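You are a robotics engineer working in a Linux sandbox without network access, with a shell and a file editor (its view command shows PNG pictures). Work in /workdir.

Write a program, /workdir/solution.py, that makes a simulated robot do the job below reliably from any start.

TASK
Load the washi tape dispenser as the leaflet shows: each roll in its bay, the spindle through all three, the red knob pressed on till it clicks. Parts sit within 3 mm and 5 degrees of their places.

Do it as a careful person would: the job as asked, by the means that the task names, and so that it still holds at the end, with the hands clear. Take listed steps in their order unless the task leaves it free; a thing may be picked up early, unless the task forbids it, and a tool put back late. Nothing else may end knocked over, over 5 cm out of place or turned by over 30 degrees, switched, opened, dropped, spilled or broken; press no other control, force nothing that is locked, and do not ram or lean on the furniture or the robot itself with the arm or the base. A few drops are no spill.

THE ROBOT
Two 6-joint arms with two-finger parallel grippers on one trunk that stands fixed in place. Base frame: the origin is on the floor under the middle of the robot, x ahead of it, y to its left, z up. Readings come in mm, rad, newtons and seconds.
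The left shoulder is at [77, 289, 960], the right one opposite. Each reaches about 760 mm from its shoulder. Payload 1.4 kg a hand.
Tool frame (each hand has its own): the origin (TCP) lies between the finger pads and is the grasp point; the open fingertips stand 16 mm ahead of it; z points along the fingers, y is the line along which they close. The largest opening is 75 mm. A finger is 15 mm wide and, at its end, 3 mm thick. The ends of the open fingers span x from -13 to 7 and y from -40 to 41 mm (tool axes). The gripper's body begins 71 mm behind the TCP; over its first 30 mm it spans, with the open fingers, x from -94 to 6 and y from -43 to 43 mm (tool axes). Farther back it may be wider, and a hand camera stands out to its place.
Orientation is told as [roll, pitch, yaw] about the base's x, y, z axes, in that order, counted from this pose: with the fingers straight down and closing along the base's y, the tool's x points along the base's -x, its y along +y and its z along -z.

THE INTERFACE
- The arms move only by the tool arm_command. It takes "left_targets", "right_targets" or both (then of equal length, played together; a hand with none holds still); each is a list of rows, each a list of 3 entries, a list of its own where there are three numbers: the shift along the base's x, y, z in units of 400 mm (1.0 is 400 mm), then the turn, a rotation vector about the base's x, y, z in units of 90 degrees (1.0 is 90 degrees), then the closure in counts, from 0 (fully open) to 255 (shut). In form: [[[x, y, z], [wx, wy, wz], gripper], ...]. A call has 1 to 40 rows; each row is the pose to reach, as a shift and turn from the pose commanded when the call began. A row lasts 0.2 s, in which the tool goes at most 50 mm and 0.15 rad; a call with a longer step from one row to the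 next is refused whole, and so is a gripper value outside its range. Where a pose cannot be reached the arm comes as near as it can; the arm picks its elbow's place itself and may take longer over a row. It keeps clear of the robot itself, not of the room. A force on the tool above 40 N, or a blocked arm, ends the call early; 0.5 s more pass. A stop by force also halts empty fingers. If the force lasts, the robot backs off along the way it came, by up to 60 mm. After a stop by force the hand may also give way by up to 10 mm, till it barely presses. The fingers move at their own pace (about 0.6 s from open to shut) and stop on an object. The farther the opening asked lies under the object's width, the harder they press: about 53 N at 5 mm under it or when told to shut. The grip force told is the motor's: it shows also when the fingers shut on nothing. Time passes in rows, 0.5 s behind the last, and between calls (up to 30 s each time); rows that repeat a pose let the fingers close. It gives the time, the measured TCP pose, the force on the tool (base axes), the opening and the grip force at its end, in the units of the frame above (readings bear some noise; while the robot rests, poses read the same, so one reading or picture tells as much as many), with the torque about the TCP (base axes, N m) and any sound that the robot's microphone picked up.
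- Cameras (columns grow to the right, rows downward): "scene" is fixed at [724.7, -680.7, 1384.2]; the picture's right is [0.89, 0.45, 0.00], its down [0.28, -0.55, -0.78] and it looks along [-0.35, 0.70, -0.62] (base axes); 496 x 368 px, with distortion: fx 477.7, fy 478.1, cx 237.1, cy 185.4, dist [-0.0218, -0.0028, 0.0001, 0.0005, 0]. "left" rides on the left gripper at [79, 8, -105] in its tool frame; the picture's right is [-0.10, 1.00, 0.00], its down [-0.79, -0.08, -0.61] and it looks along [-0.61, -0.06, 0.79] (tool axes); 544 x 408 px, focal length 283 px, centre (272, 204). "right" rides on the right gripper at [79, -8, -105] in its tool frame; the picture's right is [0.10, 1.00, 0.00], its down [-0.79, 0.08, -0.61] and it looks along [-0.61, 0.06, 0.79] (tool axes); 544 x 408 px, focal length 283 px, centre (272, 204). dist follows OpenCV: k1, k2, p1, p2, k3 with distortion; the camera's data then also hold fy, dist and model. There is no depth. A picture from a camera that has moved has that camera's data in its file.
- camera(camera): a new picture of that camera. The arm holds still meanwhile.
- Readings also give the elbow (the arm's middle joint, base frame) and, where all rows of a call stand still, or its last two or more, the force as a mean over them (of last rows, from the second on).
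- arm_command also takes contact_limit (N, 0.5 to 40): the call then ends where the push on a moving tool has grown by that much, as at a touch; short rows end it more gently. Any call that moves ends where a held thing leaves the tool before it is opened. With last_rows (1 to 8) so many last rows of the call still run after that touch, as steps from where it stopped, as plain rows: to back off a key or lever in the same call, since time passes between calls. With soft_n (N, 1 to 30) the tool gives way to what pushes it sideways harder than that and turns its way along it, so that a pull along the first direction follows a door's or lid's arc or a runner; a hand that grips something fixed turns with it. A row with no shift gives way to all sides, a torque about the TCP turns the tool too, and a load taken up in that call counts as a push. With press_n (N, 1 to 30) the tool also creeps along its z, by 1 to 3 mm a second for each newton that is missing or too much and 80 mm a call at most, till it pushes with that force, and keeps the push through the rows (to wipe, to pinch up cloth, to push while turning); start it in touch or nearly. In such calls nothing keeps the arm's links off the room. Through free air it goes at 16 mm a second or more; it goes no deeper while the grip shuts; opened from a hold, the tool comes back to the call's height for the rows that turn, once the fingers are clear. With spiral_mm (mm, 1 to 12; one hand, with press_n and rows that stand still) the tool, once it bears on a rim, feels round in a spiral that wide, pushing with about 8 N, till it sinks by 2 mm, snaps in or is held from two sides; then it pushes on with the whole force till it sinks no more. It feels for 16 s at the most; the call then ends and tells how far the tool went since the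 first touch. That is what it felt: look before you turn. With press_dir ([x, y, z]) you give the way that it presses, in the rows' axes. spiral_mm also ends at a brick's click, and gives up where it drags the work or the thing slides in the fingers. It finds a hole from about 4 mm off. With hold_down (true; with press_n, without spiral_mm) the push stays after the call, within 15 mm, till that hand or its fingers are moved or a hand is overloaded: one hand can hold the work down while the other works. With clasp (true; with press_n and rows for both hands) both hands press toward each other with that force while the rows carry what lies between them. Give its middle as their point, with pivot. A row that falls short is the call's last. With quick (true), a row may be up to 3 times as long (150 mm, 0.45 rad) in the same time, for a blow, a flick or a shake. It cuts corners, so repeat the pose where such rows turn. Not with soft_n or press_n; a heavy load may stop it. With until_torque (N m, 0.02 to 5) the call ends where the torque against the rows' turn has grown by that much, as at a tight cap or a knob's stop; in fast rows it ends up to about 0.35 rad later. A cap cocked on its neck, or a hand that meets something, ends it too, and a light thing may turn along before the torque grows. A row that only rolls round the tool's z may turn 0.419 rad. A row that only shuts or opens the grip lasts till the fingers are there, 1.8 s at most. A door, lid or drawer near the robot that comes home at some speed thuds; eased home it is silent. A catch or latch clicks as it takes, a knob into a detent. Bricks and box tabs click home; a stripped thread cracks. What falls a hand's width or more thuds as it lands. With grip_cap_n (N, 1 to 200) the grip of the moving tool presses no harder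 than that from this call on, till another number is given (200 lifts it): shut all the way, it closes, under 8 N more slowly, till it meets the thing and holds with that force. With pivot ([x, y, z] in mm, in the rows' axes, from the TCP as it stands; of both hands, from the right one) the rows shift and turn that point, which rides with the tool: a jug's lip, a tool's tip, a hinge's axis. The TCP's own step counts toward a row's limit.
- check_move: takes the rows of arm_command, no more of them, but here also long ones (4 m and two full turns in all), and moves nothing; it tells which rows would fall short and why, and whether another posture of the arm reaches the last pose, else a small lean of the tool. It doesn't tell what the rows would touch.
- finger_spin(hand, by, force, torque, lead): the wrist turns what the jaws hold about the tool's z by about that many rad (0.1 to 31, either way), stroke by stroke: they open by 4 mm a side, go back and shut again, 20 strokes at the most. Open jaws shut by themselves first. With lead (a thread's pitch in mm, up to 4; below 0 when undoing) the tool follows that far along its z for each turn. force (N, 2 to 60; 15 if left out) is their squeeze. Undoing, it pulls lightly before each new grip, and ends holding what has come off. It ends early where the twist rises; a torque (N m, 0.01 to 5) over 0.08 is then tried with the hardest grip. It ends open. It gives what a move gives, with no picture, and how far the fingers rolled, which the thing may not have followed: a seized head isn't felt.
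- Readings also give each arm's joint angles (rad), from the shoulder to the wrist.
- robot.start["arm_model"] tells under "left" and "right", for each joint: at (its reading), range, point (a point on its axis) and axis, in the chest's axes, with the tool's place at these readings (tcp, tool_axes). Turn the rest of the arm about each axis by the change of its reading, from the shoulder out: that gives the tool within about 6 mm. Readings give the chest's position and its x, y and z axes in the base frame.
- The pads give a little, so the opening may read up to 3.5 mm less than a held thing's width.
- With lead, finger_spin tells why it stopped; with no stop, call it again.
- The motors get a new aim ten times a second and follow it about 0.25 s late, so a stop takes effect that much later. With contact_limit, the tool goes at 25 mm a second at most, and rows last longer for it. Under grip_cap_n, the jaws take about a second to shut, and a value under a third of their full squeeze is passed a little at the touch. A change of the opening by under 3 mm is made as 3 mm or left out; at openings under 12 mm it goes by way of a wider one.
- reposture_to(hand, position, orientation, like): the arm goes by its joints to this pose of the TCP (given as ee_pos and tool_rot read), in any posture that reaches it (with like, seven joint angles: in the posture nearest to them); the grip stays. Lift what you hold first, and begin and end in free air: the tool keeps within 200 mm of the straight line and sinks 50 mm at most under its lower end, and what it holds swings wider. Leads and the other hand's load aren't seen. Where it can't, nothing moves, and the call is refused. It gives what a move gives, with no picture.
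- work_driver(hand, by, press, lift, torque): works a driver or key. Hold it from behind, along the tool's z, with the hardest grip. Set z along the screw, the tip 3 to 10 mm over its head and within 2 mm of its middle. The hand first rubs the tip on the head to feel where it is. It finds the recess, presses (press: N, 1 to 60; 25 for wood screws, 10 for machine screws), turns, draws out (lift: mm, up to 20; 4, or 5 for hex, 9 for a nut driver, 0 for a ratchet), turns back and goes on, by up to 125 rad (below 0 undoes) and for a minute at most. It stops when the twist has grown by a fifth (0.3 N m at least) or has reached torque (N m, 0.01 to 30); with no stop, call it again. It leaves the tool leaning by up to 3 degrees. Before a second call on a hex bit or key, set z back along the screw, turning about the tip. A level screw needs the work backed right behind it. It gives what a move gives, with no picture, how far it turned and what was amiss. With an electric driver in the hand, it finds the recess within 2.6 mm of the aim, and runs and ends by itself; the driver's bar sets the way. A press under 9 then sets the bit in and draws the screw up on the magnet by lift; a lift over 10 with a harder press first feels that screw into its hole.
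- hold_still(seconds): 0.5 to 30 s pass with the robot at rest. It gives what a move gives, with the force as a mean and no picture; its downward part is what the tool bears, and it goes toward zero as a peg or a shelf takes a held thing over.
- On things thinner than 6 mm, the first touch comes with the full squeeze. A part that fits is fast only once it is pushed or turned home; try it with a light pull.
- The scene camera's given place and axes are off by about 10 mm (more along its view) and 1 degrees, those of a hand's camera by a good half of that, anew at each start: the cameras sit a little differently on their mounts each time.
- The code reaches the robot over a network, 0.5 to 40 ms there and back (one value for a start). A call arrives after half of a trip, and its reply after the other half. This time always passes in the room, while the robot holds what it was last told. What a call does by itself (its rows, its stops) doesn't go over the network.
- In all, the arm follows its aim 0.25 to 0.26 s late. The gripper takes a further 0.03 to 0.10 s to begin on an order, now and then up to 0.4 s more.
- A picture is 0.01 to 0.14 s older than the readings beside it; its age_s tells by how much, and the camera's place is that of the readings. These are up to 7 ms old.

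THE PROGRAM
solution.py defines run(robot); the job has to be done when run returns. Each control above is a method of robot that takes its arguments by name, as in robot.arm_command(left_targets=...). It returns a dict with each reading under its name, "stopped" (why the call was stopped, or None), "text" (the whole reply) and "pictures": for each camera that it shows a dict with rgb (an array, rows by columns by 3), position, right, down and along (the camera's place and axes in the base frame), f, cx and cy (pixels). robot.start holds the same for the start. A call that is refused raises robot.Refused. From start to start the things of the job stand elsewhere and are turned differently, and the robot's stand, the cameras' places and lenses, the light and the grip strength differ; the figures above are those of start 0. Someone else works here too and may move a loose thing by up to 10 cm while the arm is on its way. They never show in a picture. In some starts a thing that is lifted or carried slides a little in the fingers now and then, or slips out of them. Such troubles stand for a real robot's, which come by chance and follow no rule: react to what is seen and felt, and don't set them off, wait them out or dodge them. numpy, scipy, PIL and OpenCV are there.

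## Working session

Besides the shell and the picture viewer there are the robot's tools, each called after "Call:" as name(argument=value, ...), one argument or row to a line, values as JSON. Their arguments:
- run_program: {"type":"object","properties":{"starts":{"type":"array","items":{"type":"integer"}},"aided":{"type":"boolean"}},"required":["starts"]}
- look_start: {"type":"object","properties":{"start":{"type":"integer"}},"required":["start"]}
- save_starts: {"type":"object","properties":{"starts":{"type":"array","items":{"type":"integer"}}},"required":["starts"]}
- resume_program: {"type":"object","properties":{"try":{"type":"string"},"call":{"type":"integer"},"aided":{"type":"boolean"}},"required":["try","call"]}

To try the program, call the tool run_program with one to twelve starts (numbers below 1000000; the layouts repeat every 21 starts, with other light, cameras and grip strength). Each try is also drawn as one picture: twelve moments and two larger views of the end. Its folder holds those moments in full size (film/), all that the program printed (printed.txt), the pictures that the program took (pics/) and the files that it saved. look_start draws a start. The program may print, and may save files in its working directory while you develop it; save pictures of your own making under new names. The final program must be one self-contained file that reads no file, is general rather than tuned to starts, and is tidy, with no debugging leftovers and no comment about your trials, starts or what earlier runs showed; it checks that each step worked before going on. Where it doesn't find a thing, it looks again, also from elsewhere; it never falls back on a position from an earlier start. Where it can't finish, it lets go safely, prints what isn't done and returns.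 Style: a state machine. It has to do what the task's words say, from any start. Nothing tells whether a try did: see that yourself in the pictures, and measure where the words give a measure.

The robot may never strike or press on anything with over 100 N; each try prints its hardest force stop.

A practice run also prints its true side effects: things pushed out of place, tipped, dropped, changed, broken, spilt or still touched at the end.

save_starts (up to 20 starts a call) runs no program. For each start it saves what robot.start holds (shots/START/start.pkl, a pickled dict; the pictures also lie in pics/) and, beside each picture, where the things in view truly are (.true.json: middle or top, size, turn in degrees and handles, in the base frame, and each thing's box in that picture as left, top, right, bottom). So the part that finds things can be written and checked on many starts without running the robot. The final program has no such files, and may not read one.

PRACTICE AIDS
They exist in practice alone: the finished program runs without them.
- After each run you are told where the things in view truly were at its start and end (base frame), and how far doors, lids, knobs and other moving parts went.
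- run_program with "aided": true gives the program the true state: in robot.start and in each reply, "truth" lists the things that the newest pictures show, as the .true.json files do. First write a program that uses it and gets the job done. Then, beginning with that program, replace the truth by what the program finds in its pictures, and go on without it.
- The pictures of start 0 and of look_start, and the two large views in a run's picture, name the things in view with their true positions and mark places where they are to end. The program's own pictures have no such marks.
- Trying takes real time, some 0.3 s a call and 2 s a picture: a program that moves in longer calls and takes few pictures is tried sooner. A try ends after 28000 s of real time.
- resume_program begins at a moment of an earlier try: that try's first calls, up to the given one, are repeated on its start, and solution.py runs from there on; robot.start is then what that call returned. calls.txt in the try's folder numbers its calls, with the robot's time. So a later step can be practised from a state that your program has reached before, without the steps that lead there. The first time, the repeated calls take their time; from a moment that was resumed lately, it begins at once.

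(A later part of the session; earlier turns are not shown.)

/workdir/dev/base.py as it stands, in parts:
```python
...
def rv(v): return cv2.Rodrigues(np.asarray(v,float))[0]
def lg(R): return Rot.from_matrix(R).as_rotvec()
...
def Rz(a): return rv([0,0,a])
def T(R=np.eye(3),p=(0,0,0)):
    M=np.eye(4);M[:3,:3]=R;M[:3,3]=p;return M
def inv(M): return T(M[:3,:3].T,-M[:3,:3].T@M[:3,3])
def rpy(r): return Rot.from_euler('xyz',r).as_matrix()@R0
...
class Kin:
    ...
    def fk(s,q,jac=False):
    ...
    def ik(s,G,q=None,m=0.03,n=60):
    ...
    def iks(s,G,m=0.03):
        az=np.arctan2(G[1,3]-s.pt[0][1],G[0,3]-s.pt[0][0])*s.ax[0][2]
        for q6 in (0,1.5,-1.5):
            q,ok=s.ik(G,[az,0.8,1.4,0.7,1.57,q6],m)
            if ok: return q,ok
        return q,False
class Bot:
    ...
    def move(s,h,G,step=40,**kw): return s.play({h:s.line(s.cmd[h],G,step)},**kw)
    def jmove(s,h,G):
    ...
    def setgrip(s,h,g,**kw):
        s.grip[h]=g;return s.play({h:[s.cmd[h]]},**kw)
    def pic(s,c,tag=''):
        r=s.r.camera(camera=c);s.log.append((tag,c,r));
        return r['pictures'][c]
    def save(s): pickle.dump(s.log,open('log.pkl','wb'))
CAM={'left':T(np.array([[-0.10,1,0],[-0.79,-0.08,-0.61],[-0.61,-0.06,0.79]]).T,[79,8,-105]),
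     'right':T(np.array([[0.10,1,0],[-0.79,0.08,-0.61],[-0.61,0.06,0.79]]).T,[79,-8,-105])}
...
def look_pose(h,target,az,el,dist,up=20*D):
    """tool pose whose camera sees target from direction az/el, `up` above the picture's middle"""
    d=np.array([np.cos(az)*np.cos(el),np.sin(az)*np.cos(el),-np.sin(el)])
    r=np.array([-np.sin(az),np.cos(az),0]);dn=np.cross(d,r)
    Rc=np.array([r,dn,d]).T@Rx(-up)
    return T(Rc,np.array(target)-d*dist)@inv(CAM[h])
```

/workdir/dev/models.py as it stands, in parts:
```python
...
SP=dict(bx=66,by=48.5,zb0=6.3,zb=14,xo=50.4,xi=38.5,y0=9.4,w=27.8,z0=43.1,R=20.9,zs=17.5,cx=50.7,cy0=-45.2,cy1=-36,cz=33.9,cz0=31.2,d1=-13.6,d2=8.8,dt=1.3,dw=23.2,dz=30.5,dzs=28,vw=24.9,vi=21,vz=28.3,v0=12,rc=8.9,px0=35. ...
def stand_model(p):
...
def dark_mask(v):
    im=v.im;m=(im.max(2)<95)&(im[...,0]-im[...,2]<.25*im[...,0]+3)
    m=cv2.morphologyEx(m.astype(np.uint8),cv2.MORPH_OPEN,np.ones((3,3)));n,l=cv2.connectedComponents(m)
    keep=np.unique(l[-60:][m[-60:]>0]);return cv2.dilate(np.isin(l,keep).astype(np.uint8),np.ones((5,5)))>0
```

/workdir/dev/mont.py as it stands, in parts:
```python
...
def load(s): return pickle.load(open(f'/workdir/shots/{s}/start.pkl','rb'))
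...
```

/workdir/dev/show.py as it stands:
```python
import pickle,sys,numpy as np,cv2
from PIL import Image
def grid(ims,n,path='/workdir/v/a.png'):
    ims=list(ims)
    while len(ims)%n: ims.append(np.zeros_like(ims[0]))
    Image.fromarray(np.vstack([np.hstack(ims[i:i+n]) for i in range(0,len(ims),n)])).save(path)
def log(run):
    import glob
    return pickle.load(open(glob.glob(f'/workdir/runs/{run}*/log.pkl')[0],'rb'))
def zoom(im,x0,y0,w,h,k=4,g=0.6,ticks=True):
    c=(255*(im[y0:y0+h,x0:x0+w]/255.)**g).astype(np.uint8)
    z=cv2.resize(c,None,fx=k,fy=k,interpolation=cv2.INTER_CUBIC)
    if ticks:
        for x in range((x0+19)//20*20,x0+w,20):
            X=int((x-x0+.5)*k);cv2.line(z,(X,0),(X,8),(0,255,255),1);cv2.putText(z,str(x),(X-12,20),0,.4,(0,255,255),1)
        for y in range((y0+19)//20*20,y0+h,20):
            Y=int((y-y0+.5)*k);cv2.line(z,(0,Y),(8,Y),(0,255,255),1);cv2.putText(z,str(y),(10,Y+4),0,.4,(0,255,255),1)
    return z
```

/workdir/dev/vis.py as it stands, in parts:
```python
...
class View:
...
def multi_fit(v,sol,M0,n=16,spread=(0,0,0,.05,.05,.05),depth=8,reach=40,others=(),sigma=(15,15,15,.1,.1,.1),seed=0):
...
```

View /workdir/v/a.png

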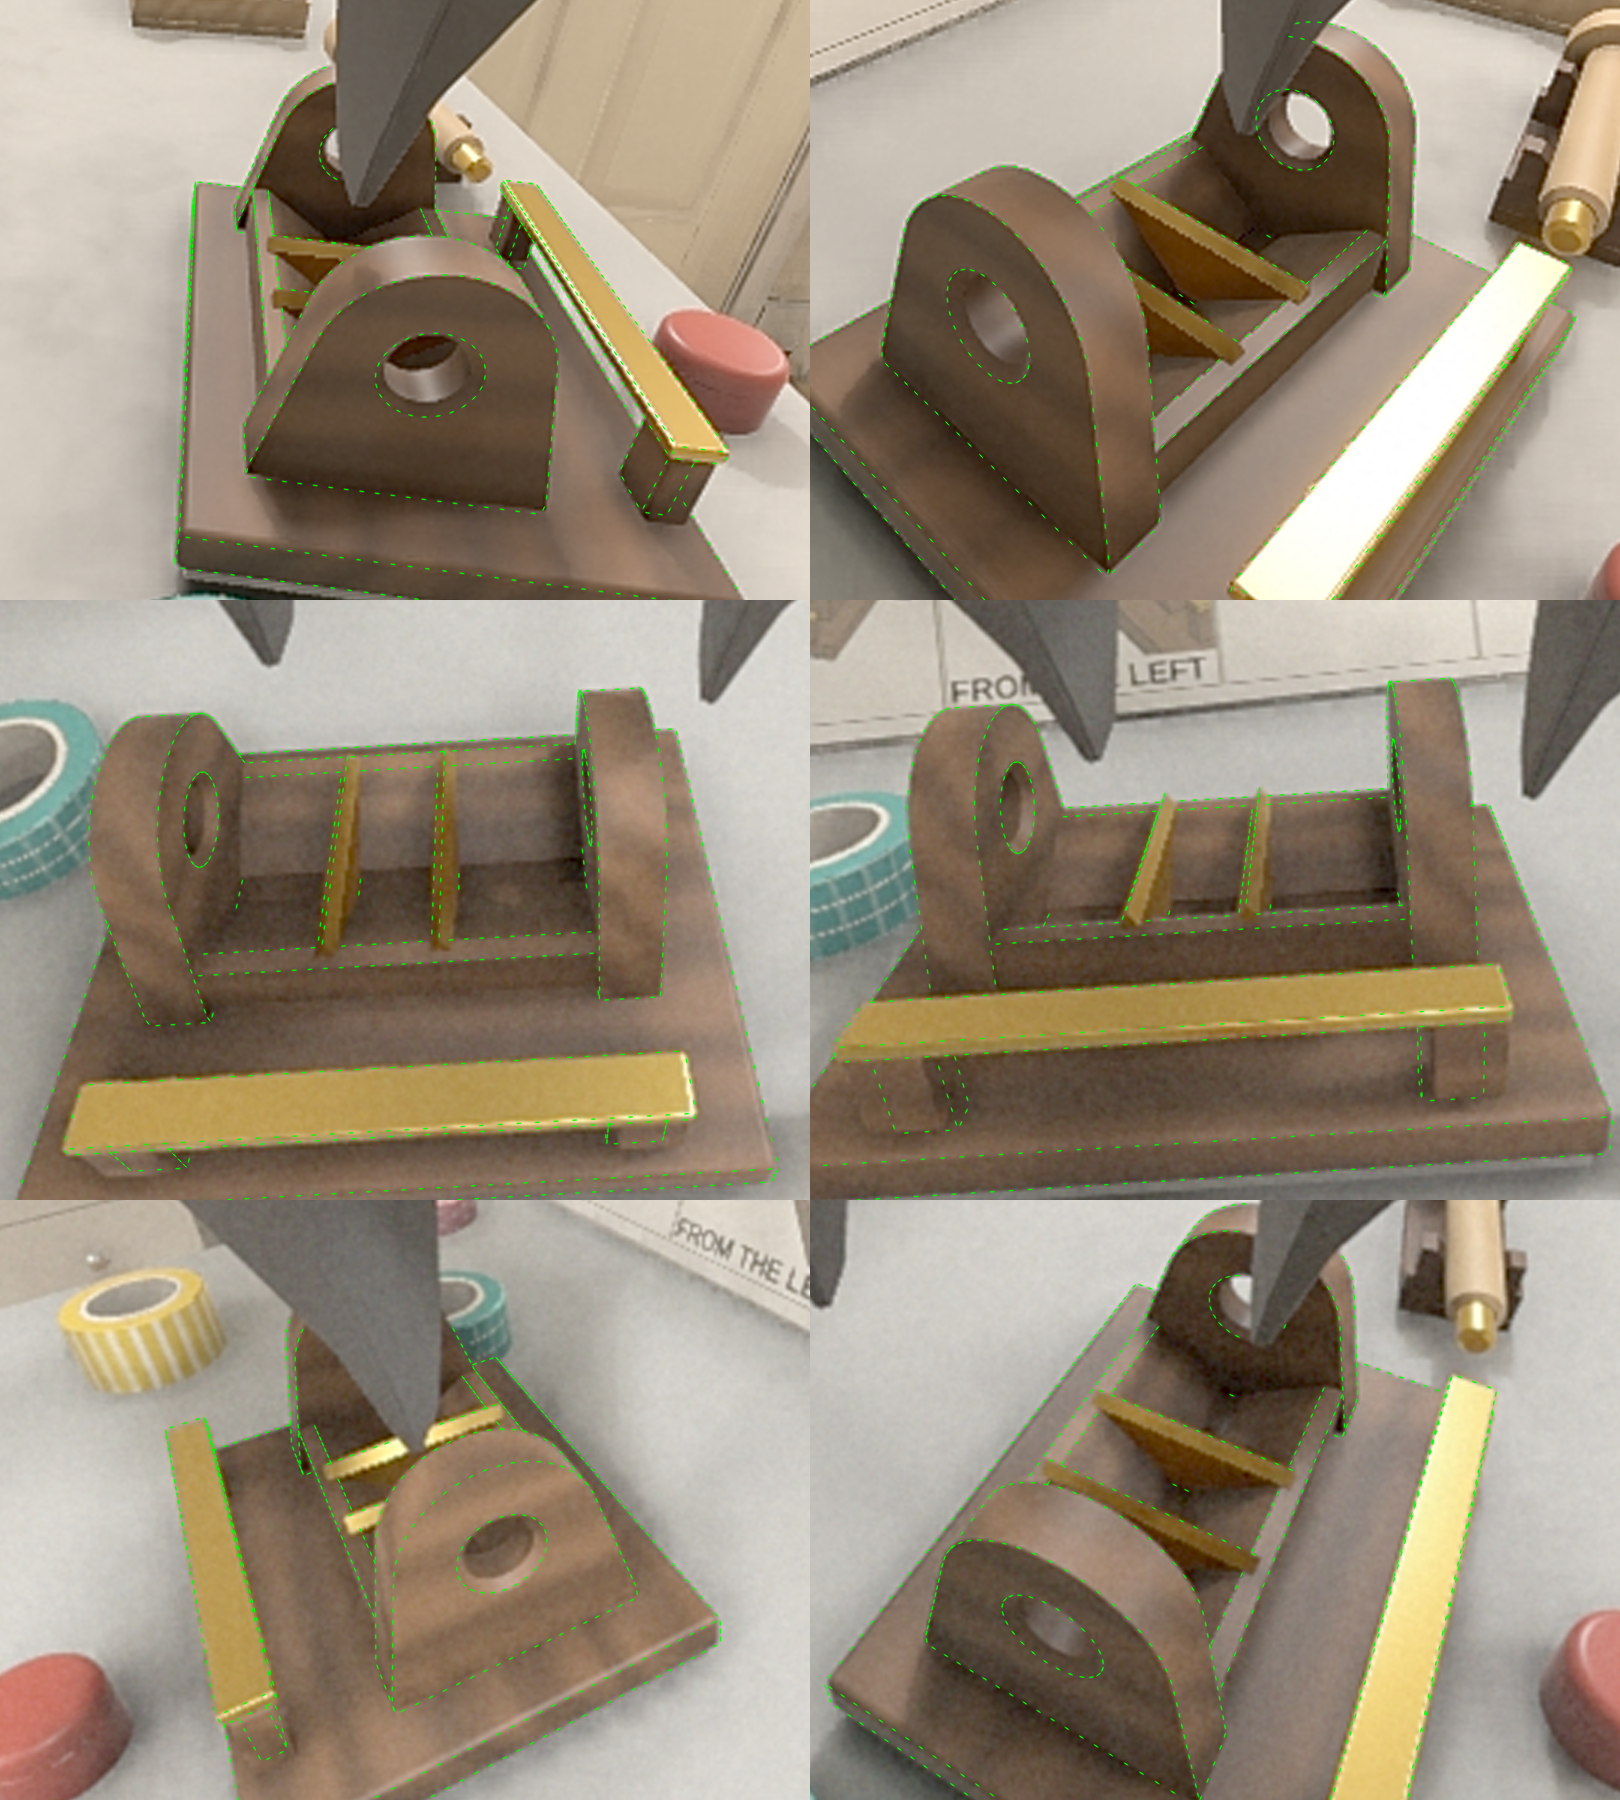

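```bash
cd /workdir
cat > dev/ex3.py <<'E'
SPH=np.array([[-3,40,8,8],[-3,-40,8,8],[-20,46,-25,16],[-20,-46,-25,16],[-44,58,-60,28],[-44,-58,-60,28],[-4.5,32,-82,11],[-4.5,-32,-82,11],[-83.5,32,-82,11],[-83.5,-32,-82,11],[-44,0,-110,32],[-44,0,-167,45],[79,0,-105,22.]])
def clear(G,tr):
    P=SPH[:,:3]@G[:3,:3].T+G[:3,3];r=SPH[:,3]
    l=tr['dispenser leaflet'];Q=(P-l['centre'])@Rz(l['yaw']*D)
    d=np.max([np.abs(Q[:,0])-210,Q[:,2]-140,(-82+(Q[:,2]+140)*.364-Q[:,1])*.94],0)-r
    return min(d.min(),(P[:,2]-r-800).min())
def run(robot):
    b=Bot(robot);rng=np.random.default_rng(1);mv=[]
    tr={t['name']:t for t in robot.start['truth']}
    if 'dispenser leaflet' not in tr: return
    def rec(h): mv.append((h,b.cmd[h].copy(),{k:v for k,v in b.last.items() if k not in('pictures','text')}))
    for h,sg in(('right',-1),('left',1)): b.jmove(h,T(rpy([0,0,0]),[280,330*sg,1000]));rec(h)
    for h,sg in(('right',-1),('left',1)):
        k=b.kin[h]
        b.jmove(h,T(rpy([0,-.5,-sg*.6]),[400,sg*150,950]));rec(h)
        for g in(0,60,95,165,255,0):
            b.setgrip(h,g);b.pic(h,('finger',b.last[h+'_gripper_width']))
        for i in range(16):
            tr.update({t['name']:t for t in b.last['truth']})
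            st=np.array(tr['dispenser stand']['centre'])
            for _ in range(300):
                G=look_pose(h,st,rng.uniform(-100,100)*D-sg*.5,rng.uniform(15,65)*D,rng.uniform(200,330),rng.uniform(5,18)*D)
                if clear(G,tr)<25: continue
                q,ok=k.iks(G,.1)
                if ok and min(clear(k.fk(b.q(h)*(1-t)+q*t),tr) for t in np.linspace(.1,1,10))>15: break
            b.jmove(h,G);rec(h);b.pic(h,('stand',b.last))
        C=b.cmd[h].copy();d=np.zeros(3)
        for i in range(24):
            d=d*.7+rng.normal(size=3)*[1,1,3,6][i%4]
            b.move(h,T(np.eye(3),d)@C);rec(h)
        b.last=robot.hold_still(seconds=1);rec(h)
        b.jmove(h,T(rpy([0,0,0]),[280,330*sg,1000]));rec(h)
    b.save();pickle.dump((mv,{k:v for k,v in robot.start.items()}),open('mv.pkl','wb'))
E
cat dev/base.py dev/ex3.py > solution.py
```

```text
(no output)
```

Call:
run_program(
  starts=[1,18,4],
  aided=true,
)

```text
start 1: the program ran to its end; ended at 135 s after 144 calls; force stops 0; side effects: none; picture: runs/005_start1/film.png
truly, at the start (base frame, mm): dispenser stand middle [508.0, -29.0, 772.0], turned -38.0 degrees; teal washi roll middle [352.0, 34.0, 750.0], turned -59.0 degrees; pink washi roll middle [379.0, 129.0, 748.0], turned 174.0 degrees; yellow washi roll middle [381.0, -64.0, 753.0], turned -102.0 degrees; spindle middle [464.0, -190.0, 764.0], turned -52.0 degrees; red end knob middle [607.0, -107.0, 749.0], turned -175.0 degrees; dispenser leaflet middle [637.0, 71.0, 880.0], turned -43.0 degrees; spindle rest middle [468.0, -194.0, 752.0], turned -52.0 degrees
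truly, at the end (base frame, mm): dispenser stand middle [508.0, -29.0, 772.0], turned -38.0 degrees; teal washi roll middle [352.0, 34.0, 750.0], turned -59.0 degrees; pink washi roll middle [379.0, 129.0, 748.0], turned 174.0 degrees; yellow washi roll middle [381.0, -64.0, 753.0], turned -102.0 degrees; spindle middle [464.0, -190.0, 764.0], turned -52.0 degrees; red end knob middle [607.0, -107.0, 749.0], turned -175.0 degrees; spindle rest middle [468.0, -194.0, 752.0], turned -52.0 degrees

start 18: the program ran to its end; ended at 119 s after 144 calls; force stops 0; side effects: none; picture: runs/005_start18/film.png
truly, at the start (base frame, mm): dispenser stand middle [554.0, -10.0, 772.0], turned -44.0 degrees; teal washi roll middle [384.0, 41.0, 750.0], turned -157.0 degrees; pink washi roll middle [403.0, 155.0, 748.0], turned -46.0 degrees; yellow washi roll middle [431.0, -56.0, 753.0], turned 168.0 degrees; spindle middle [535.0, -142.0, 764.0], turned -66.0 degrees; red end knob middle [356.0, 112.0, 749.0], turned -22.0 degrees; spindle rest middle [538.0, -148.0, 752.0], turned -66.0 degrees; dispenser leaflet middle [652.0, 129.0, 880.0], turned -45.0 degrees
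truly, at the end (base frame, mm): dispenser stand middle [625.0, -59.0, 772.0], turned -41.0 degrees; teal washi roll middle [384.0, 41.0, 750.0], turned -157.0 degrees; pink washi roll middle [403.0, 155.0, 748.0], turned -46.0 degrees; yellow washi roll middle [431.0, -56.0, 753.0], turned 168.0 degrees; spindle middle [535.0, -142.0, 764.0], turned -66.0 degrees; red end knob middle [356.0, 112.0, 749.0], turned -22.0 degrees; spindle rest middle [538.0, -148.0, 752.0], turned -66.0 degrees; dispenser leaflet middle [652.0, 129.0, 880.0], turned -45.0 degrees

start 4: the program ran to its end; ended at 135 s after 144 calls; force stops 0; side effects: none; picture: runs/005_start4/film.png
truly, at the start (base frame, mm): dispenser stand middle [557.0, -25.0, 772.0], turned -58.0 degrees; teal washi roll middle [346.0, 5.0, 750.0], turned 155.0 degrees; pink washi roll middle [302.0, 69.0, 748.0], turned 50.0 degrees; yellow washi roll middle [466.0, 107.0, 753.0], turned -58.0 degrees; spindle middle [532.0, -171.0, 764.0], turned -49.0 degrees; red end knob middle [452.0, -65.0, 749.0], turned -117.0 degrees; spindle rest middle [536.0, -176.0, 752.0], turned -49.0 degrees; dispenser leaflet middle [659.0, 119.0, 880.0], turned -45.0 degrees; red-wheeled roller middle [701.0, -291.0, 767.0], turned 105.0 degrees; roller rest middle [716.0, -260.0, 754.0], turned -45.0 degrees; plain fluted roller middle [738.0, -238.0, 767.0], turned 87.0 degrees
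truly, at the end (base frame, mm): dispenser stand middle [499.0, 7.0, 772.0], turned -59.0 degrees; teal washi roll middle [346.0, 5.0, 750.0], turned 155.0 degrees; pink washi roll middle [302.0, 69.0, 748.0], turned 50.0 degrees; yellow washi roll middle [466.0, 107.0, 753.0], turned -58.0 degrees; spindle middle [532.0, -171.0, 764.0], turned -49.0 degrees; red end knob middle [452.0, -65.0, 749.0], turned -117.0 degrees; spindle rest middle [536.0, -176.0, 752.0], turned -49.0 degrees
```

```bash
cd /workdir/dev; python3 - <<'E'
import re
s=open('models.py').read()
s=re.sub(r"SP=dict\(.*\)\n","SP=dict(bx=66,by=48.9,zb0=6.1,zb=14,xo=50.5,xi=38.5,y0=9,w=27.8,z0=43,R=21,zs=17,cx=50.4,cy0=-45.8,cy1=-36.4,cz=34.1,cz0=31.3,d1=-13.5,d2=8.5,dt=2,dw=23.2,dz=32,dzs=28,vw=25,vi=21,vz=28.5,v0=12,rc=9.3,px0=39,px1=49,py0=-45,py1=-37)\n",s)
open('models.py','w').write(s)
E
cat > c2.py <<'E'
from models import *
from show import *
np.set_printoptions(precision=1,suppress=True,linewidth=150)
sol=stand_model(SP);out=[]
for run in sys.argv[1:]:
  L=log(run)
  for tag,c,r in L:
    if tag[0]!='stand': continue
    t=[x for x in r['truth'] if 'stand' in x['name']]
    if not t: continue
    t=t[0];S=T(Rz(t['yaw']*D),np.array(t['centre'])-[0,0,32])
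    v=View(r['pictures'][c]);v.blocked=dark_mask(v);M0=inv(v.T)@S
    M,s,H=multi_fit(v,sol,M0,14,spread=(0,0,0,.04,.04,.04))
    Gr=T(rpy(tag[1][c+'_tool_rot']),tag[1][c+'_ee_pos']);Gt=S@inv(M)@inv(v.T)@Gr
    q=np.array(tag[1][c+'_joint angles'])[J]
    print(run,c[0],round(s,2),Gt[:3,3]-Gr[:3,3],lg(Gt[:3,:3]@Gr[:3,:3].T)/D,q,t['centre'][:2])
    out.append((run,c,s,Gr,Gt,q,v.rgb,r['pictures'][c],M,S))
pickle.dump(out,open(f'c2_{sys.argv[1]}.pkl','wb'))
E
export OMP_NUM_THREADS=1 OPENBLAS_NUM_THREADS=1; (python3 c2.py 005_start1/.. 2>/dev/null; true); sed -i "s#{run}\*/log.pkl')\[0\]#{run}*/log.pkl' if 'start' not in run else f'/workdir/runs/{run}/log.pkl')[0]#" show.py; python3 c2.py 005_start1 > o1 & python3 c2.py 005_start4 005_start18 > o2; wait; cat o1; cut -c1-110 o2 | head -34
```

```text
005_start1 r 0.67 [-9.9  0.5  6.9] [-2.  -0.1  3.5] [0.8 0.5 1.6 0.8 1.9 1. ] [508.0, -29.0]
005_start1 r 0.59 [-7.8 -7.5  2.5] [-2.3 -1.6  3.1] [ 0.4  0.1  2.5 -0.3  1.4 -0.1] [508.0, -29.0]
005_start1 r 0.61 [-5.2  1.   8.4] [-1.1 -0.3  3.6] [0.6 1.  0.8 1.2 1.7 0.8] [508.0, -29.0]
005_start1 r 0.63 [-6.9  7.   5.8] [-1.6  0.7  3.3] [0.7 1.  0.8 1.3 2.  1.6] [508.0, -29.0]
005_start1 r 0.55 [-1.8 -7.3  4.3] [-1.2 -2.1  2.9] [ 0.2  0.6  1.6  0.7  0.9 -0.9] [508.0, -29.0]
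005_start1 r 0.57 [-4.  -5.6  8. ] [-0.9 -1.3  3.5] [ 0.5  0.7  1.   1.1  1.4 -0.3] [508.0, -29.0]
005_start1 r 0.51 [ 1.6 -4.9  7.7] [-0.7 -1.7  3.5] [ 0.3  0.9  0.9  1.3  1.1 -1.2] [508.0, -29.0]
005_start1 r 0.62 [-12.4   1.8   0.9] [-3.1  0.3  2.7] [1.  0.6 1.8 0.5 2.4 1.2] [508.0, -29.0]
005_start1 r 0.65 [-11.9  -1.2   5.4] [-1.9 -0.7  3.7] [0.8 0.4 1.8 0.5 1.9 0.7] [508.0, -29.0]
005_start1 r 0.61 [-5.7 -7.7  4.6] [-0.7 -2.2  3.3] [ 0.3  0.4  1.7  0.7  1.3 -0.6] [508.0, -29.0]
005_start1 r 0.52 [ 0.8 -5.9  7. ] [-0.7 -1.7  3.4] [ 0.3  0.8  1.2  1.   1.1 -1.2] [508.0, -29.0]
005_start1 r 0.65 [-5.3  2.1  8.9] [-0.8 -0.2  3.7] [0.6 0.9 0.7 1.4 1.6 1.1] [508.0, -29.0]
005_start1 r 0.62 [-10.4  -2.4   7.1] [-1.8 -0.3  3.6] [0.7 0.4 1.7 0.6 1.8 0.7] [508.0, -29.0]
005_start1 r 0.58 [-3.6 -1.1  9.2] [-0.9 -0.8  3.9] [ 0.5  0.9  0.8  1.4  1.6 -0.2] [508.0, -29.0]
005_start1 r 0.64 [-9.9  2.1  4.7] [-2.5  0.4  3.3] [0.8 0.6 1.5 0.6 2.1 1. ] [508.0, -29.0]
005_start1 r 0.61 [-6.6 -1.8  7.8] [-1.  -0.9  4. ] [0.5 0.9 1.  1.1 1.6 0.1] [508.0, -29.0]
005_start1 l 0.74 [ 11.4   4.3 -11.3] [ 2.4  1.2 -1.1] [0.7 0.3 2.1 0.1 1.7 0.3] [508.0, -29.0]
005_start1 l 0.78 [ 10.3   4.3 -12.3] [ 2.4  1.3 -1. ] [0.7 0.3 1.8 0.6 1.8 0.4] [508.0, -29.0]
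005_start1 l 0.73 [  6.1  -1.5 -10.3] [ 1.5  1.5 -1.2] [ 0.6  0.4  1.6  0.7  1.5 -0.1] [508.0, -29.0]
005_start1 l 0.68 [  5.6  -3.  -10.3] [ 1.2  1.5 -1.2] [ 0.5  0.3  1.8  0.5  1.4 -0.2] [508.0, -29.0]
005_start1 l 0.71 [ 14.8   9.3 -10.7] [ 3.7  1.2 -0.8] [1.  0.3 2.1 0.  2.2 0.8] [508.0, -29.0]
005_start1 l 0.74 [  9.9   2.2 -11.1] [ 2.1  1.6 -1.3] [0.7 0.4 1.8 0.4 1.7 0.2] [508.0, -29.0]
005_start1 l 0.75 [  9.4   4.8 -13.3] [ 1.9  1.8 -1.2] [0.7 0.9 1.  1.  1.7 0.5] [508.0, -29.0]
005_start1 l 0.73 [ 11.7   6.  -12.4] [ 2.4  1.4 -1. ] [0.8 0.3 2.  0.2 1.8 0.5] [508.0, -29.0]
005_start1 l 0.73 [  9.4   1.5 -10.9] [ 1.9  1.3 -1. ] [0.7 0.4 1.8 0.4 1.6 0.2] [508.0, -29.0]
005_start1 l 0.71 [  7.5   0.2 -11.1] [ 1.6  1.4 -1.2] [0.6 0.5 1.6 0.6 1.5 0. ] [508.0, -29.0]
005_start1 l 0.68 [ 13.6  12.8 -11.5] [ 3.   2.2 -0.8] [0.9 0.6 1.6 0.5 2.1 1. ] [508.0, -29.0]
005_start1 l 0.69 [ 7.3 -2.4 -9.6] [ 1.8  1.1 -1.2] [ 0.5  0.1  2.3 -0.1  1.4 -0.1] [508.0, -29.0]
005_start1 l 0.74 [ 11.4   9.7 -11.4] [ 2.9  1.8 -0.7] [0.9 0.5 1.6 0.8 1.9 0.9] [508.0, -29.0]
005_start1 l 0.78 [ 11.3   4.2 -11.8] [ 2.5  1.4 -1. ] [0.7 0.5 1.7 0.4 1.8 0.4] [508.0, -29.0]
005_start1 l 0.66 [ 12.2  13.4 -12.8] [ 3.2  1.8 -0.6] [0.9 0.7 1.3 0.8 2.  1.1] [508.0, -29.0]
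005_start1 l 0.67 [  6.4  -0.4 -11.8] [ 1.4  1.8 -1.1] [ 0.6  0.8  1.2  0.8  1.5 -0.2] [508.0, -29.0]
005_start4 r 0.7 [-5.8  3.3 -0.5] [0.4 1.1 1.5] [0.7 0.6 1.4 0.9 1.9 0.9] [557.0, -25.0]
005_start4 r 0.74 [-8.2  0.8 -1.7] [-1.   1.1  1.3] [ 0.4  0.3  2.3 -0.2  1.4 -0.1] [557.0, -25.0]
005_start4 r 0.7 [-6.6 -3.4 -1.3] [-1.   0.2  1.1] [ 0.2  0.8  1.3  0.8  0.9 -0.9] [557.0, -25.0]
005_start4 r 0.71 [-7.1 -3.9 -0.2] [-0.8  0.7  0.9] [ 0.2  0.5  1.6  0.5  1.2 -0.6] [557.0, -25.0]
005_start4 r 0.7 [-6.8  2.4 -2.2] [0.2 0.9 1.4] [0.7 0.5 1.7 0.5 1.8 0.6] [557.0, -25.0]
005_start4 r 0.68 [-8.1 -1.4 -0.5] [-0.8  0.6  1.1] [ 0.3  0.5  1.5  0.7  1.2 -0.6] [557.0, -25.0]
005_start4 r 0.66 [-5.1 -4.5 -0.2] [-1.1  0.3  1. ] [ 0.2  1.1  0.6  1.3  1.1 -1.2] [557.0, -25.0]
005_start4 r 0.71 [-6.3  3.4 -1.2] [-0.   1.2  1.1] [0.6 0.6 1.5 0.7 1.8 0.6] [499.0, 7.0]
005_start4 r 0.73 [-5.   5.5 -1.6] [0.  1.5 1.3] [0.8 0.7 1.4 0.7 2.1 1.1] [499.0, 7.0]
005_start4 r 0.69 [-8.5  3.1  0.4] [-0.4  1.   1.1] [0.6 0.9 0.9 1.1 1.6 0.2] [499.0, 7.0]
005_start4 r 0.73 [-8.6  1.9 -1.5] [-0.8  0.9  1.1] [0.6 0.1 2.3 0.  1.6 0.1] [499.0, 7.0]
005_start4 r 0.68 [-2.6  6.5 -2.4] [0.5 1.  0.9] [0.8 1.  0.9 1.2 2.1 1.5] [499.0, 7.0]
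005_start4 r 0.73 [-9.   1.7 -2. ] [-0.9  1.   1.3] [0.6 0.4 2.  0.1 1.6 0.1] [499.0, 7.0]
005_start4 r 0.69 [-8.3 -1.3 -0.6] [-0.9  0.6  1.2] [ 0.5  0.5  1.7  0.5  1.3 -0.3] [499.0, 7.0]
005_start4 r 0.64 [-7.5 -3.3 -0.7] [-1.3  0.4  1. ] [ 0.4  0.7  1.4  0.7  1.1 -0.7] [499.0, 7.0]
005_start4 r 0.67 [-5.5  3.8  0.3] [0.3 0.9 0.9] [0.6 1.2 0.5 1.3 1.7 0.7] [499.0, 7.0]
005_start4 l 0.64 [  6.1  13.4 -10.5] [ 2.9 -0.7 -2.2] [ 0.5  0.2  2.4 -0.2  1.5  0. ] [499.0, 7.0]
005_start4 l 0.66 [-2.8 14.4 -6.5] [ 1.8  0.7 -3.1] [0.6 1.  0.9 1.2 1.7 0.8] [499.0, 7.0]
005_start4 l 0.73 [ 7.2 10.7 -5.9] [ 0.9  0.5 -3.3] [ 0.6  1.1  0.6  1.3  1.5 -0.3] [499.0, 7.0]
005_start4 l 0.73 [ 8.9  7.1 -6.2] [ 0.7 -0.2 -3. ] [ 0.4  0.7  1.3  1.   1.3 -0.7] [499.0, 7.0]
005_start4 l 0.8 [ 4.9 12.8 -6.2] [ 1.5  0.1 -3.1] [ 0.5  0.4  1.6  0.9  1.5 -0.1] [499.0, 7.0]
005_start4 l 0.72 [  2.5  15.4 -10. ] [ 4.   0.8 -2.3] [0.8 0.4 1.9 0.2 2.  0.7] [499.0, 7.0]
005_start4 l 0.74 [-3.6 13.7 -9.5] [ 3.9  2.1 -2.3] [0.9 0.9 1.1 1.  2.2 1.5] [499.0, 7.0]
005_start4 l 0.73 [ -0.7  14.8 -10.3] [ 4.6  1.8 -2.1] [1.1 0.7 1.5 0.8 2.4 1.5] [499.0, 7.0]
005_start4 l 0.7 [11.2  4.7 -5.7] [ 0.4  0.7 -3.1] [ 0.5  1.   0.8  1.2  1.4 -1. ] [499.0, 7.0]
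005_start4 l 0.72 [ 3.5 15.1 -7.8] [ 2.1  0.4 -3. ] [0.6 0.5 1.6 0.6 1.6 0.2] [499.0, 7.0]
005_start4 l 0.68 [10.1  5.7 -6.6] [ 0.7  0.3 -2.9] [ 0.5  1.   0.6  1.3  1.4 -0.9] [499.0, 7.0]
005_start4 l 0.76 [ 6.1 10.8 -5.9] [ 0.9  0.5 -3.4] [ 0.5  0.7  1.2  1.   1.5 -0.3] [499.0, 7.0]
005_start4 l 0.78 [ 5.1 13.7 -7.6] [ 1.7  0.3 -3.1] [ 0.6  0.7  1.3  0.8  1.5 -0.1] [499.0, 7.0]
005_start4 l 0.71 [-5.9 12.3 -8.3] [ 3.   1.8 -2.8] [0.8 1.  0.9 1.2 1.9 1.4] [499.0, 7.0]
005_start4 l 0.74 [ -1.2  16.  -11.1] [ 4.   1.4 -2.5] [0.9 0.6 1.6 0.6 2.1 1.1] [499.0, 7.0]
005_start4 l 0.76 [ 4.9 10.8 -7.3] [ 1.5 -0.1 -3. ] [ 0.4  0.2  2.   0.5  1.4 -0.3] [499.0, 7.0]
005_start18 r 0.7 [-1.1  3.2  1.3] [ 0.8 -3.4 -4.2] [0.8 0.7 1.3 0.9 1.9 1. ] [554.0, -10.0]
005_start18 r 0.63 [-1.7  1.9  0.7] [ 1.3 -1.3 -4.7] [ 0.4  0.3  2.3 -0.2  1.4 -0.1] [625.0, -59.0]
```

```bash
cd /workdir/dev; cat > c3.py <<'E'
from models import *
from scipy.optimize import least_squares
np.set_printoptions(precision=1,suppress=True,linewidth=170)
A=pickle.load(open('c2_005_start1.pkl','rb'))+pickle.load(open('c2_005_start4.pkl','rb'))
for run in ['005_start1','005_start4','005_start18']:
  mv,st=pickle.load(open(f'/workdir/runs/{run}/mv.pkl','rb'))
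  for h in CAM:
    k=Kin(st,h);O=[a for a in A if a[0]==run and a[1]==h and a[2]>.5]
    Q=[k.ik(a[3],a[5],m=-.1)[0] for a in O]
    print(run,h,len(O),'fk-vs-read',np.abs([k.fk(a[5])[:3,3]-a[3][:3,3] for a in O]).max(0))
    for name,sg in [('joint+cam',[3]*6+[4]*3+[.6]*3+[.4]*3+[.3]*3),('+base',[3]*6+[4]*3+[.6]*3+[5]*3+[1]*3),('+tool',[3]*6+[8]*3+[3]*3+[.4]*3+[.3]*3)]:
        def res(x):
            r=[]
            for a,q in zip(O,Q):
                B=T(rv(x[15:18]*D),x[12:15]);c=T(p=[520,0,760])
                G=c@B@inv(c)@k.fk(q+x[:6]*D)@T(rv(x[9:12]*D),x[6:9]);r+=[*(G[:3,3]-a[4][:3,3])/.6,*lg(G[:3,:3]@a[4][:3,:3].T)/D/.25]
            return np.r_[r,x/np.array(sg)]
        s=least_squares(res,np.zeros(18),loss='soft_l1');r=s.fun[:-18].reshape(-1,6)
        print('  ',name,s.x[:6],s.x[6:12],s.x[12:],'rms',np.round(r[:,:3].std()*.6,2),np.round(r[:,3:].std()*.25,2))
E
python3 c3.py; python3 - <<'E'
import sys;sys.path.insert(0,'/workdir/dev')
from base import *
import matplotlib
E
```

```text
005_start1 left 16 fk-vs-read [0.5 0.7 0.9]
   joint+cam [-1.1  0.4  0.2  1.8 -1.3 -1.4] [-9.2 -0.9 10.6 -0.2 -0.4  0.1] [ 2.3 -0.2 -0.1  0.9 -0.3 -0.4] rms 0.61 0.13
   +base [-0.9  0.4  0.5  1.9 -1.4 -1.1] [-8.9 -0.9  8.9 -0.3 -0.4  0.1] [ 7.  -1.   1.2  0.7 -0.7 -0.5] rms 0.47 0.13
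   +tool [-1.1  0.4  0.2  1.8 -1.3 -0.7] [-9.2 -0.5 10.7 -0.3 -0.4  0.8] [ 2.2 -0.2 -0.1  0.9 -0.3 -0.5] rms 0.62 0.13
005_start1 right 16 fk-vs-read [0.5 0.7 0.7]
   joint+cam [ 0.3 -0.3  0.7 -0.5  0.2 -3.1] [  4.1   1.5 -10.2   0.1  -0.   -0.1] [ 0.4  0.1 -0.1 -0.4 -0.1  0.4] rms 0.8 0.21
   +base [ 0.3 -0.5  0.7 -0.3  0.1 -3. ] [  3.6   1.6 -11.4   0.1  -0.   -0.1] [ 1.7 -0.1 -2.8 -0.4 -0.2  0.4] rms 0.77 0.21
   +tool [ 0.3 -0.3  0.7 -0.5  0.2 -1.6] [  4.1   0.3 -10.2   0.1  -0.   -1.6] [ 0.4  0.1 -0.1 -0.4 -0.1  0.5] rms 0.8 0.21
005_start4 left 16 fk-vs-read [0.6 0.9 0.8]
   joint+cam [-0.6  0.   0.5  0.8 -0.7 -3.6] [ 2.7  7.6  3.8 -0.1 -0.6  0. ] [ 3.7 -0.3 -0.2  0.9 -0.1 -0.1] rms 0.71 0.12
   +base [-0.6  0.   0.5  1.2 -0.7 -3.5] [ 2.4  7.6  2.3 -0.2 -0.5  0. ] [ 5.4 -1.5 -1.3  0.8 -0.4 -0.3] rms 0.62 0.12
   +tool [-0.6  0.   0.6  0.8 -0.7 -2.3] [ 2.6  8.7  4.  -0.1 -0.6  1.3] [ 3.6 -0.3 -0.2  0.9 -0.1 -0.1] rms 0.71 0.12
005_start4 right 16 fk-vs-read [0.4 0.5 0.6]
   joint+cam [-0.   0.1  0.2 -0.1 -0.3 -0.8] [ 4.2  4.8 -3.  -0.5  1.1 -0.1] [-0.2 -0.1  0.  -0.2 -0.2  0.1] rms 0.66 0.16
   +base [-0.  -0.1  0.3 -0.2 -0.3 -0.7] [ 4.4  4.8 -2.1 -0.5  1.  -0.1] [-1.1 -1.  -0.7 -0.3 -0.   0.1] rms 0.65 0.16
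   +tool [-0.   0.1  0.2 -0.1 -0.3 -0.2] [ 4.2  4.3 -3.  -0.5  1.1 -0.6] [-0.2 -0.1  0.1 -0.2 -0.2  0. ] rms 0.66 0.16
005_start18 left 16 fk-vs-read [0.8 0.6 0.8]
   joint+cam [-0.9 -0.4  0.3  1.5 -0.1 -0.8] [-2.9  2.2 -3.8  0.  -0.  -0. ] [ 0.8 -0.2 -0.1  0.9  0.9 -0.4] rms 0.99 0.14
   +base [-0.6 -0.5  0.8  1.8 -0.2 -0.5] [-2.6  2.4 -6.3 -0.2 -0.1 -0. ] [ 7.6 -1.1  0.5  0.7  0.3 -0.5] rms 0.86 0.11
   +tool [-0.9 -0.2  0.2  1.6 -0.1 -0.5] [-3.5  2.2 -4.5  0.   0.   0.3] [ 0.9 -0.2 -0.1  0.9  0.8 -0.4] rms 0.99 0.14
005_start18 right 16 fk-vs-read [0.5 0.6 0.7]
   joint+cam [ 1.3 -1.6  2.1 -2.5  2.8  4.2] [ 2.1 -4.7  4.8  0.7  0.   0.2] [-0.4 -0.1  0.1  0.1 -0.1 -1. ] rms 5.7 0.72
   +base [ 1.  -0.8  1.5 -2.7  2.9  4.4] [ 2.7 -3.5  8.   0.9  0.1  0.1] [-5.5 -0.8  5.8  0.1 -0.1 -0.4] rms 5.79 0.72
   +tool [ 1.2 -1.7  2.2 -2.5  2.8  1.9] [ 2.6 -2.9  5.2  0.8  0.1  2.5] [-0.4 -0.1  0.1  0.1 -0.  -0.9] rms 5.7 0.72Traceback (most recent call last):
  File "<stdin>", line 3, in <module>
ModuleNotFoundError: No module named 'matplotlib'
```

```bash
cd /workdir/dev; cat > c4.py <<'E'
from base import *
np.set_printoptions(precision=1,suppress=True,linewidth=190)
for run in ['005_start1']:
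  mv,st=pickle.load(open(f'/workdir/runs/{run}/mv.pkl','rb'))
  for h in ['right']:
    k=Kin(st,h);pq=None;pc=None
    for hh,C,r in mv:
        if hh!=h: continue
        G=T(rpy(r[h+'_tool_rot']),r[h+'_ee_pos']);q0=np.array(r[h+'_joint angles'])[J]
        q=k.ik(G,q0,m=-.1)[0];qc=k.ik(C,q0,m=-.1)[0]
        if pq is not None: print('dcmd',np.round((qc-pc)*1e3).astype(int),'dq',np.round((q-pq)*1e3).astype(int),'err',np.round((q-qc)*1e3).astype(int),G[:3,3]-C[:3,3],r[h+'_wrist_force'])
        pq,pc=q,qc
E
python3 c4.py
```

```text
dcmd [ 506  127   98 -717  -99  -69] dq [ 500  111   88 -696  -94  -62] err [ -6  -9 -12  16   7   6] [ 0.8 -3.1  5.6] [-1.6, -0.1, -0.6]
dcmd [ 408  377 -299  133  472 1186] dq [ 410  369 -264   99  462 1170] err [ -4 -17  23 -18  -3 -11] [-0.4 -2.3  0.9] [-1.2, -2.0, -1.0]
dcmd [ -387  -358   932 -1114  -565 -1080] dq [ -376  -338   907 -1089  -552 -1063] err [ 7  4 -3  7 10  6] [-1.2  0.7 -1.6] [0.9, 1.2, -0.4]
dcmd [  155   852 -1709  1556   286   834] dq [  147   829 -1683  1531   274   825] err [ -1 -19  24 -18  -1  -3] [ 0.5 -0.2  3. ] [-4.4, -3.1, -1.5]
dcmd [167  80 -13  27 352 850] dq [165  79 -17  33 345 846] err [ -3 -20  20 -12  -8  -7] [ 0.1 -0.3  4.3] [0.2, 0.0, 0.5]
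dcmd [ -510  -470   787  -632 -1088 -2540] dq [ -503  -433   758  -613 -1073 -2527] err [ 4 17 -9  7  7  7] [-0.9  0.7 -5.7] [2.8, 0.4, 0.5]
dcmd [ 259  155 -520  464  527  601] dq [ 249  136 -520  462  513  585] err [-5 -3 -9  5 -7 -9] [ 1.9 -0.9  3.6] [-4.0, -2.4, -1.4]
dcmd [-169  186 -199  158 -340 -916] dq [-161  175 -181  147 -325 -904] err [  3 -14   9  -7   7   3] [0.3 0.3 4.1] [-5.9, -1.7, -0.9]
dcmd [ 693 -369  961 -820 1306 2496] dq [ 684 -339  943 -807 1286 2482] err [ -6  16  -9   6 -12 -11] [ 0.4 -1.1 -5.4] [1.4, 3.4, -0.9]
dcmd [-265 -174   43   53 -543 -532] dq [-252 -180   48   34 -522 -514] err [  7  10  -4 -12   9   7] [ 1.6  3.6 -1.8] [3.0, 2.4, -0.4]
dcmd [ -426   -29  -120   160  -633 -1270] dq [ -431   -28  -104   165  -636 -1273] err [ 1 11 12 -7  6  4] [-2.5 -1.  -7.6] [-1.0, -0.6, -2.1]
dcmd [ -55  459 -569  375 -144 -636] dq [ -51  433 -572  381 -140 -629] err [  6 -15  10  -2   9  10] [-1.8  1.1  4.1] [-4.2, -0.2, 0.5]
dcmd [ 369  114 -410  367  553 2264] dq [ 356  122 -421  368  536 2248] err [-7 -8 -1 -1 -7 -6] [ 1.9 -1.1  4. ] [0.9, -0.2, 1.4]
dcmd [  78 -511  974 -797  193 -388] dq [  78 -488  963 -787  192 -374] err [ -7  14 -13   9  -8   8] [ 1.7 -0.5 -2.7] [3.2, 1.8, 0.5]
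dcmd [-197  491 -988  803 -303 -875] dq [-185  454 -951  782 -288 -872] err [  5 -22  24 -13   7  10] [-1.8  1.1  3.9] [-5.9, -2.6, -2.6]
dcmd [ 257 -285  817 -786  525 1225] dq [ 244 -249  784 -766  509 1205] err [ -7  13  -9   8 -10  -9] [ 0.6 -2.2 -4.2] [2.3, 2.6, -0.2]
dcmd [-232  245 -587  454 -496 -921] dq [-220  219 -566  434 -481 -907] err [  5 -13  13 -12   5   4] [-0.4  1.9  2.7] [-4.6, -1.7, 0.2]
dcmd [ 0  3 -1 -2  0  0] dq [ 0  1 -1 -2  1  2] err [  5 -15  13 -12   6   6] [-0.3  2.   3.6] [-3.3, -2.4, -0.7]
dcmd [-2  2  0 -2  0 -2] dq [-1  1  0 -1  1 -3] err [  6 -15  13 -11   8   5] [-0.4  1.9  3.7] [-3.2, -1.1, -0.1]
dcmd [  1 -18  11   7   0   1] dq [ 0  0 -2  6 -1  0] err [  4   3  -1 -12   7   4] [ 1.9  2.5 -1.2] [2.0, 2.1, 0.2]
dcmd [  9 -22  94 -72   2   9] dq [  5  -4  80 -49   1   2] err [  0  21 -16  11   6  -3] [ 0.2 -1.3 -5.8] [3.5, 2.7, -0.2]
dcmd [ -1  13 -34  21   0  -1] dq [-1  1 -1  1  0  0] err [ 0  9 17 -9  6 -2] [-2.3 -2.6 -8.8] [-0.3, 0.3, -0.6]
dcmd [ -1   4 -19  15   0  -1] dq [ -2  -1 -24  12  -2  -3] err [ -1   4  12 -12   5  -3] [ 0.1 -1.5 -5.1] [0.4, 0.8, -0.2]
dcmd [  6  33 -66  34   1   6] dq [  4   4 -57  28   1   3] err [ -3 -24  21 -18   4  -6] [ 2.1 -1.6  5.7] [-4.5, -4.2, -0.2]
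dcmd [ -1 -23  41 -17   0  -1] dq [ 0  0 15 -2  1  0] err [-2 -1 -5 -3  5 -4] [ 2.7 -0.5  1.6] [3.4, 1.4, 1.1]
dcmd [-4  3 -9  6 -1 -3] dq [-3  1  3  2 -1 -1] err [-2 -3  7 -7  5 -2] [ 0.9 -1.4 -0.6] [2.1, 1.1, 0.4]
dcmd [ 1 -3  7 -3  0  1] dq [ 2  0  1 -2  0  1] err [-1  0  2 -5  5 -2] [ 1.4 -0.6 -0.5] [0.9, -0.1, 1.3]
dcmd [ 4 -9 -1 10  1  4] dq [ 2  0 -1  5  0  3] err [ -3   9   3 -11   4  -4] [ 2.4 -1.4 -4.8] [1.2, 1.0, -0.3]
dcmd [ -5  24 -17  -7  -1  -5] dq [-1  2 -5  2  0 -1] err [  1 -12  14  -3   5   1] [-1.6 -1.3  1.9] [-4.1, -3.5, -1.0]
dcmd [ -4  15 -28  12  -1  -4] dq [ -3  11 -27   5  -1   0] err [  1 -16  15 -10   5   5] [0.1 0.  3.8] [-5.0, -2.0, -0.8]
dcmd [ 0 -9 19 -9  0  0] dq [ 1 -2  4 -4  0  0] err [ 2 -9  0 -4  6  5] [1.3 1.3 4.4] [-0.8, -1.1, -0.3]
dcmd [ -4  -5 -10  15  -1  -4] dq [-2 -2  2  3 -1 -4] err [  4  -6  13 -17   5   4] [ 0.6  1.9 -0.1] [0.6, 0.4, 0.2]
dcmd [-35 -19  34 -15  -8 -34] dq [-33  -1  33  -5  -7 -32] err [ 6 11 12 -7  6  6] [-3.   0.8 -8.3] [4.1, 2.5, -0.2]
dcmd [14 -1  2 -1  3 14] dq [ 5 -5  3 -2  1  3] err [-3  8 13 -8  4 -5] [-0.5 -2.9 -6.9] [2.3, 1.1, 0.3]
dcmd [  4   4 -13   9   1   4] dq [ 2  2 -6  7  1  4] err [ -5   6  19 -11   3  -4] [-0.9 -3.9 -7.7] [-1.1, -0.8, -1.0]
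dcmd [ -7  24 -45  21  -1  -6] dq [ -3   1 -45  17  -1  -2] err [ -1 -17  20 -15   4   0] [ 0.6 -1.2  2.8] [-5.7, -2.3, -0.6]
dcmd [ 11 -23  75 -52   2  11] dq [  7  -2  60 -37   2   7] err [-6  4  6  0  3 -3] [ 0.1 -3.8 -3.2] [4.8, 2.7, -0.3]
dcmd [  0   9 -22  13   0   0] dq [ 0  0  2 -1  0 -2] err [ -6  -6  29 -14   3  -5] [-1.4 -4.7 -4.9] [-1.3, -0.1, -0.9]
dcmd [ 2  0 -5  4  0  2] dq [  2   0 -13   6   1   3] err [ -6  -6  21 -12   3  -5] [ 0.1 -4.  -2.5] [-0.2, -1.2, -0.5]
dcmd [  4  -8  25 -17   1   4] dq [ 4 -1 10 -9 -1  4] err [-5  1  7 -5  2 -5] [ 1.1 -2.9 -2. ] [2.5, 1.8, -0.3]
dcmd [  2 -13  24 -11   0   2] dq [ 3  1 12 -2 -1  0] err [-5 15 -6  4  0 -7] [ 0.7 -2.8 -5.4] [3.0, 1.4, 1.0]
dcmd [0 0 0 0 0 0] dq [ 0  0  1 -1  0  0] err [-5 15 -5  3  0 -7] [ 0.6 -2.7 -5.5] [1.5, 1.1, 0.7]
dcmd [-646 -870  742  356   -2 -224] dq [-636 -871  728  352    3 -212] err [  5  14 -19   0   4   5] [4.9 0.1 1.2] [1.1, 0.6, 0.5]
```

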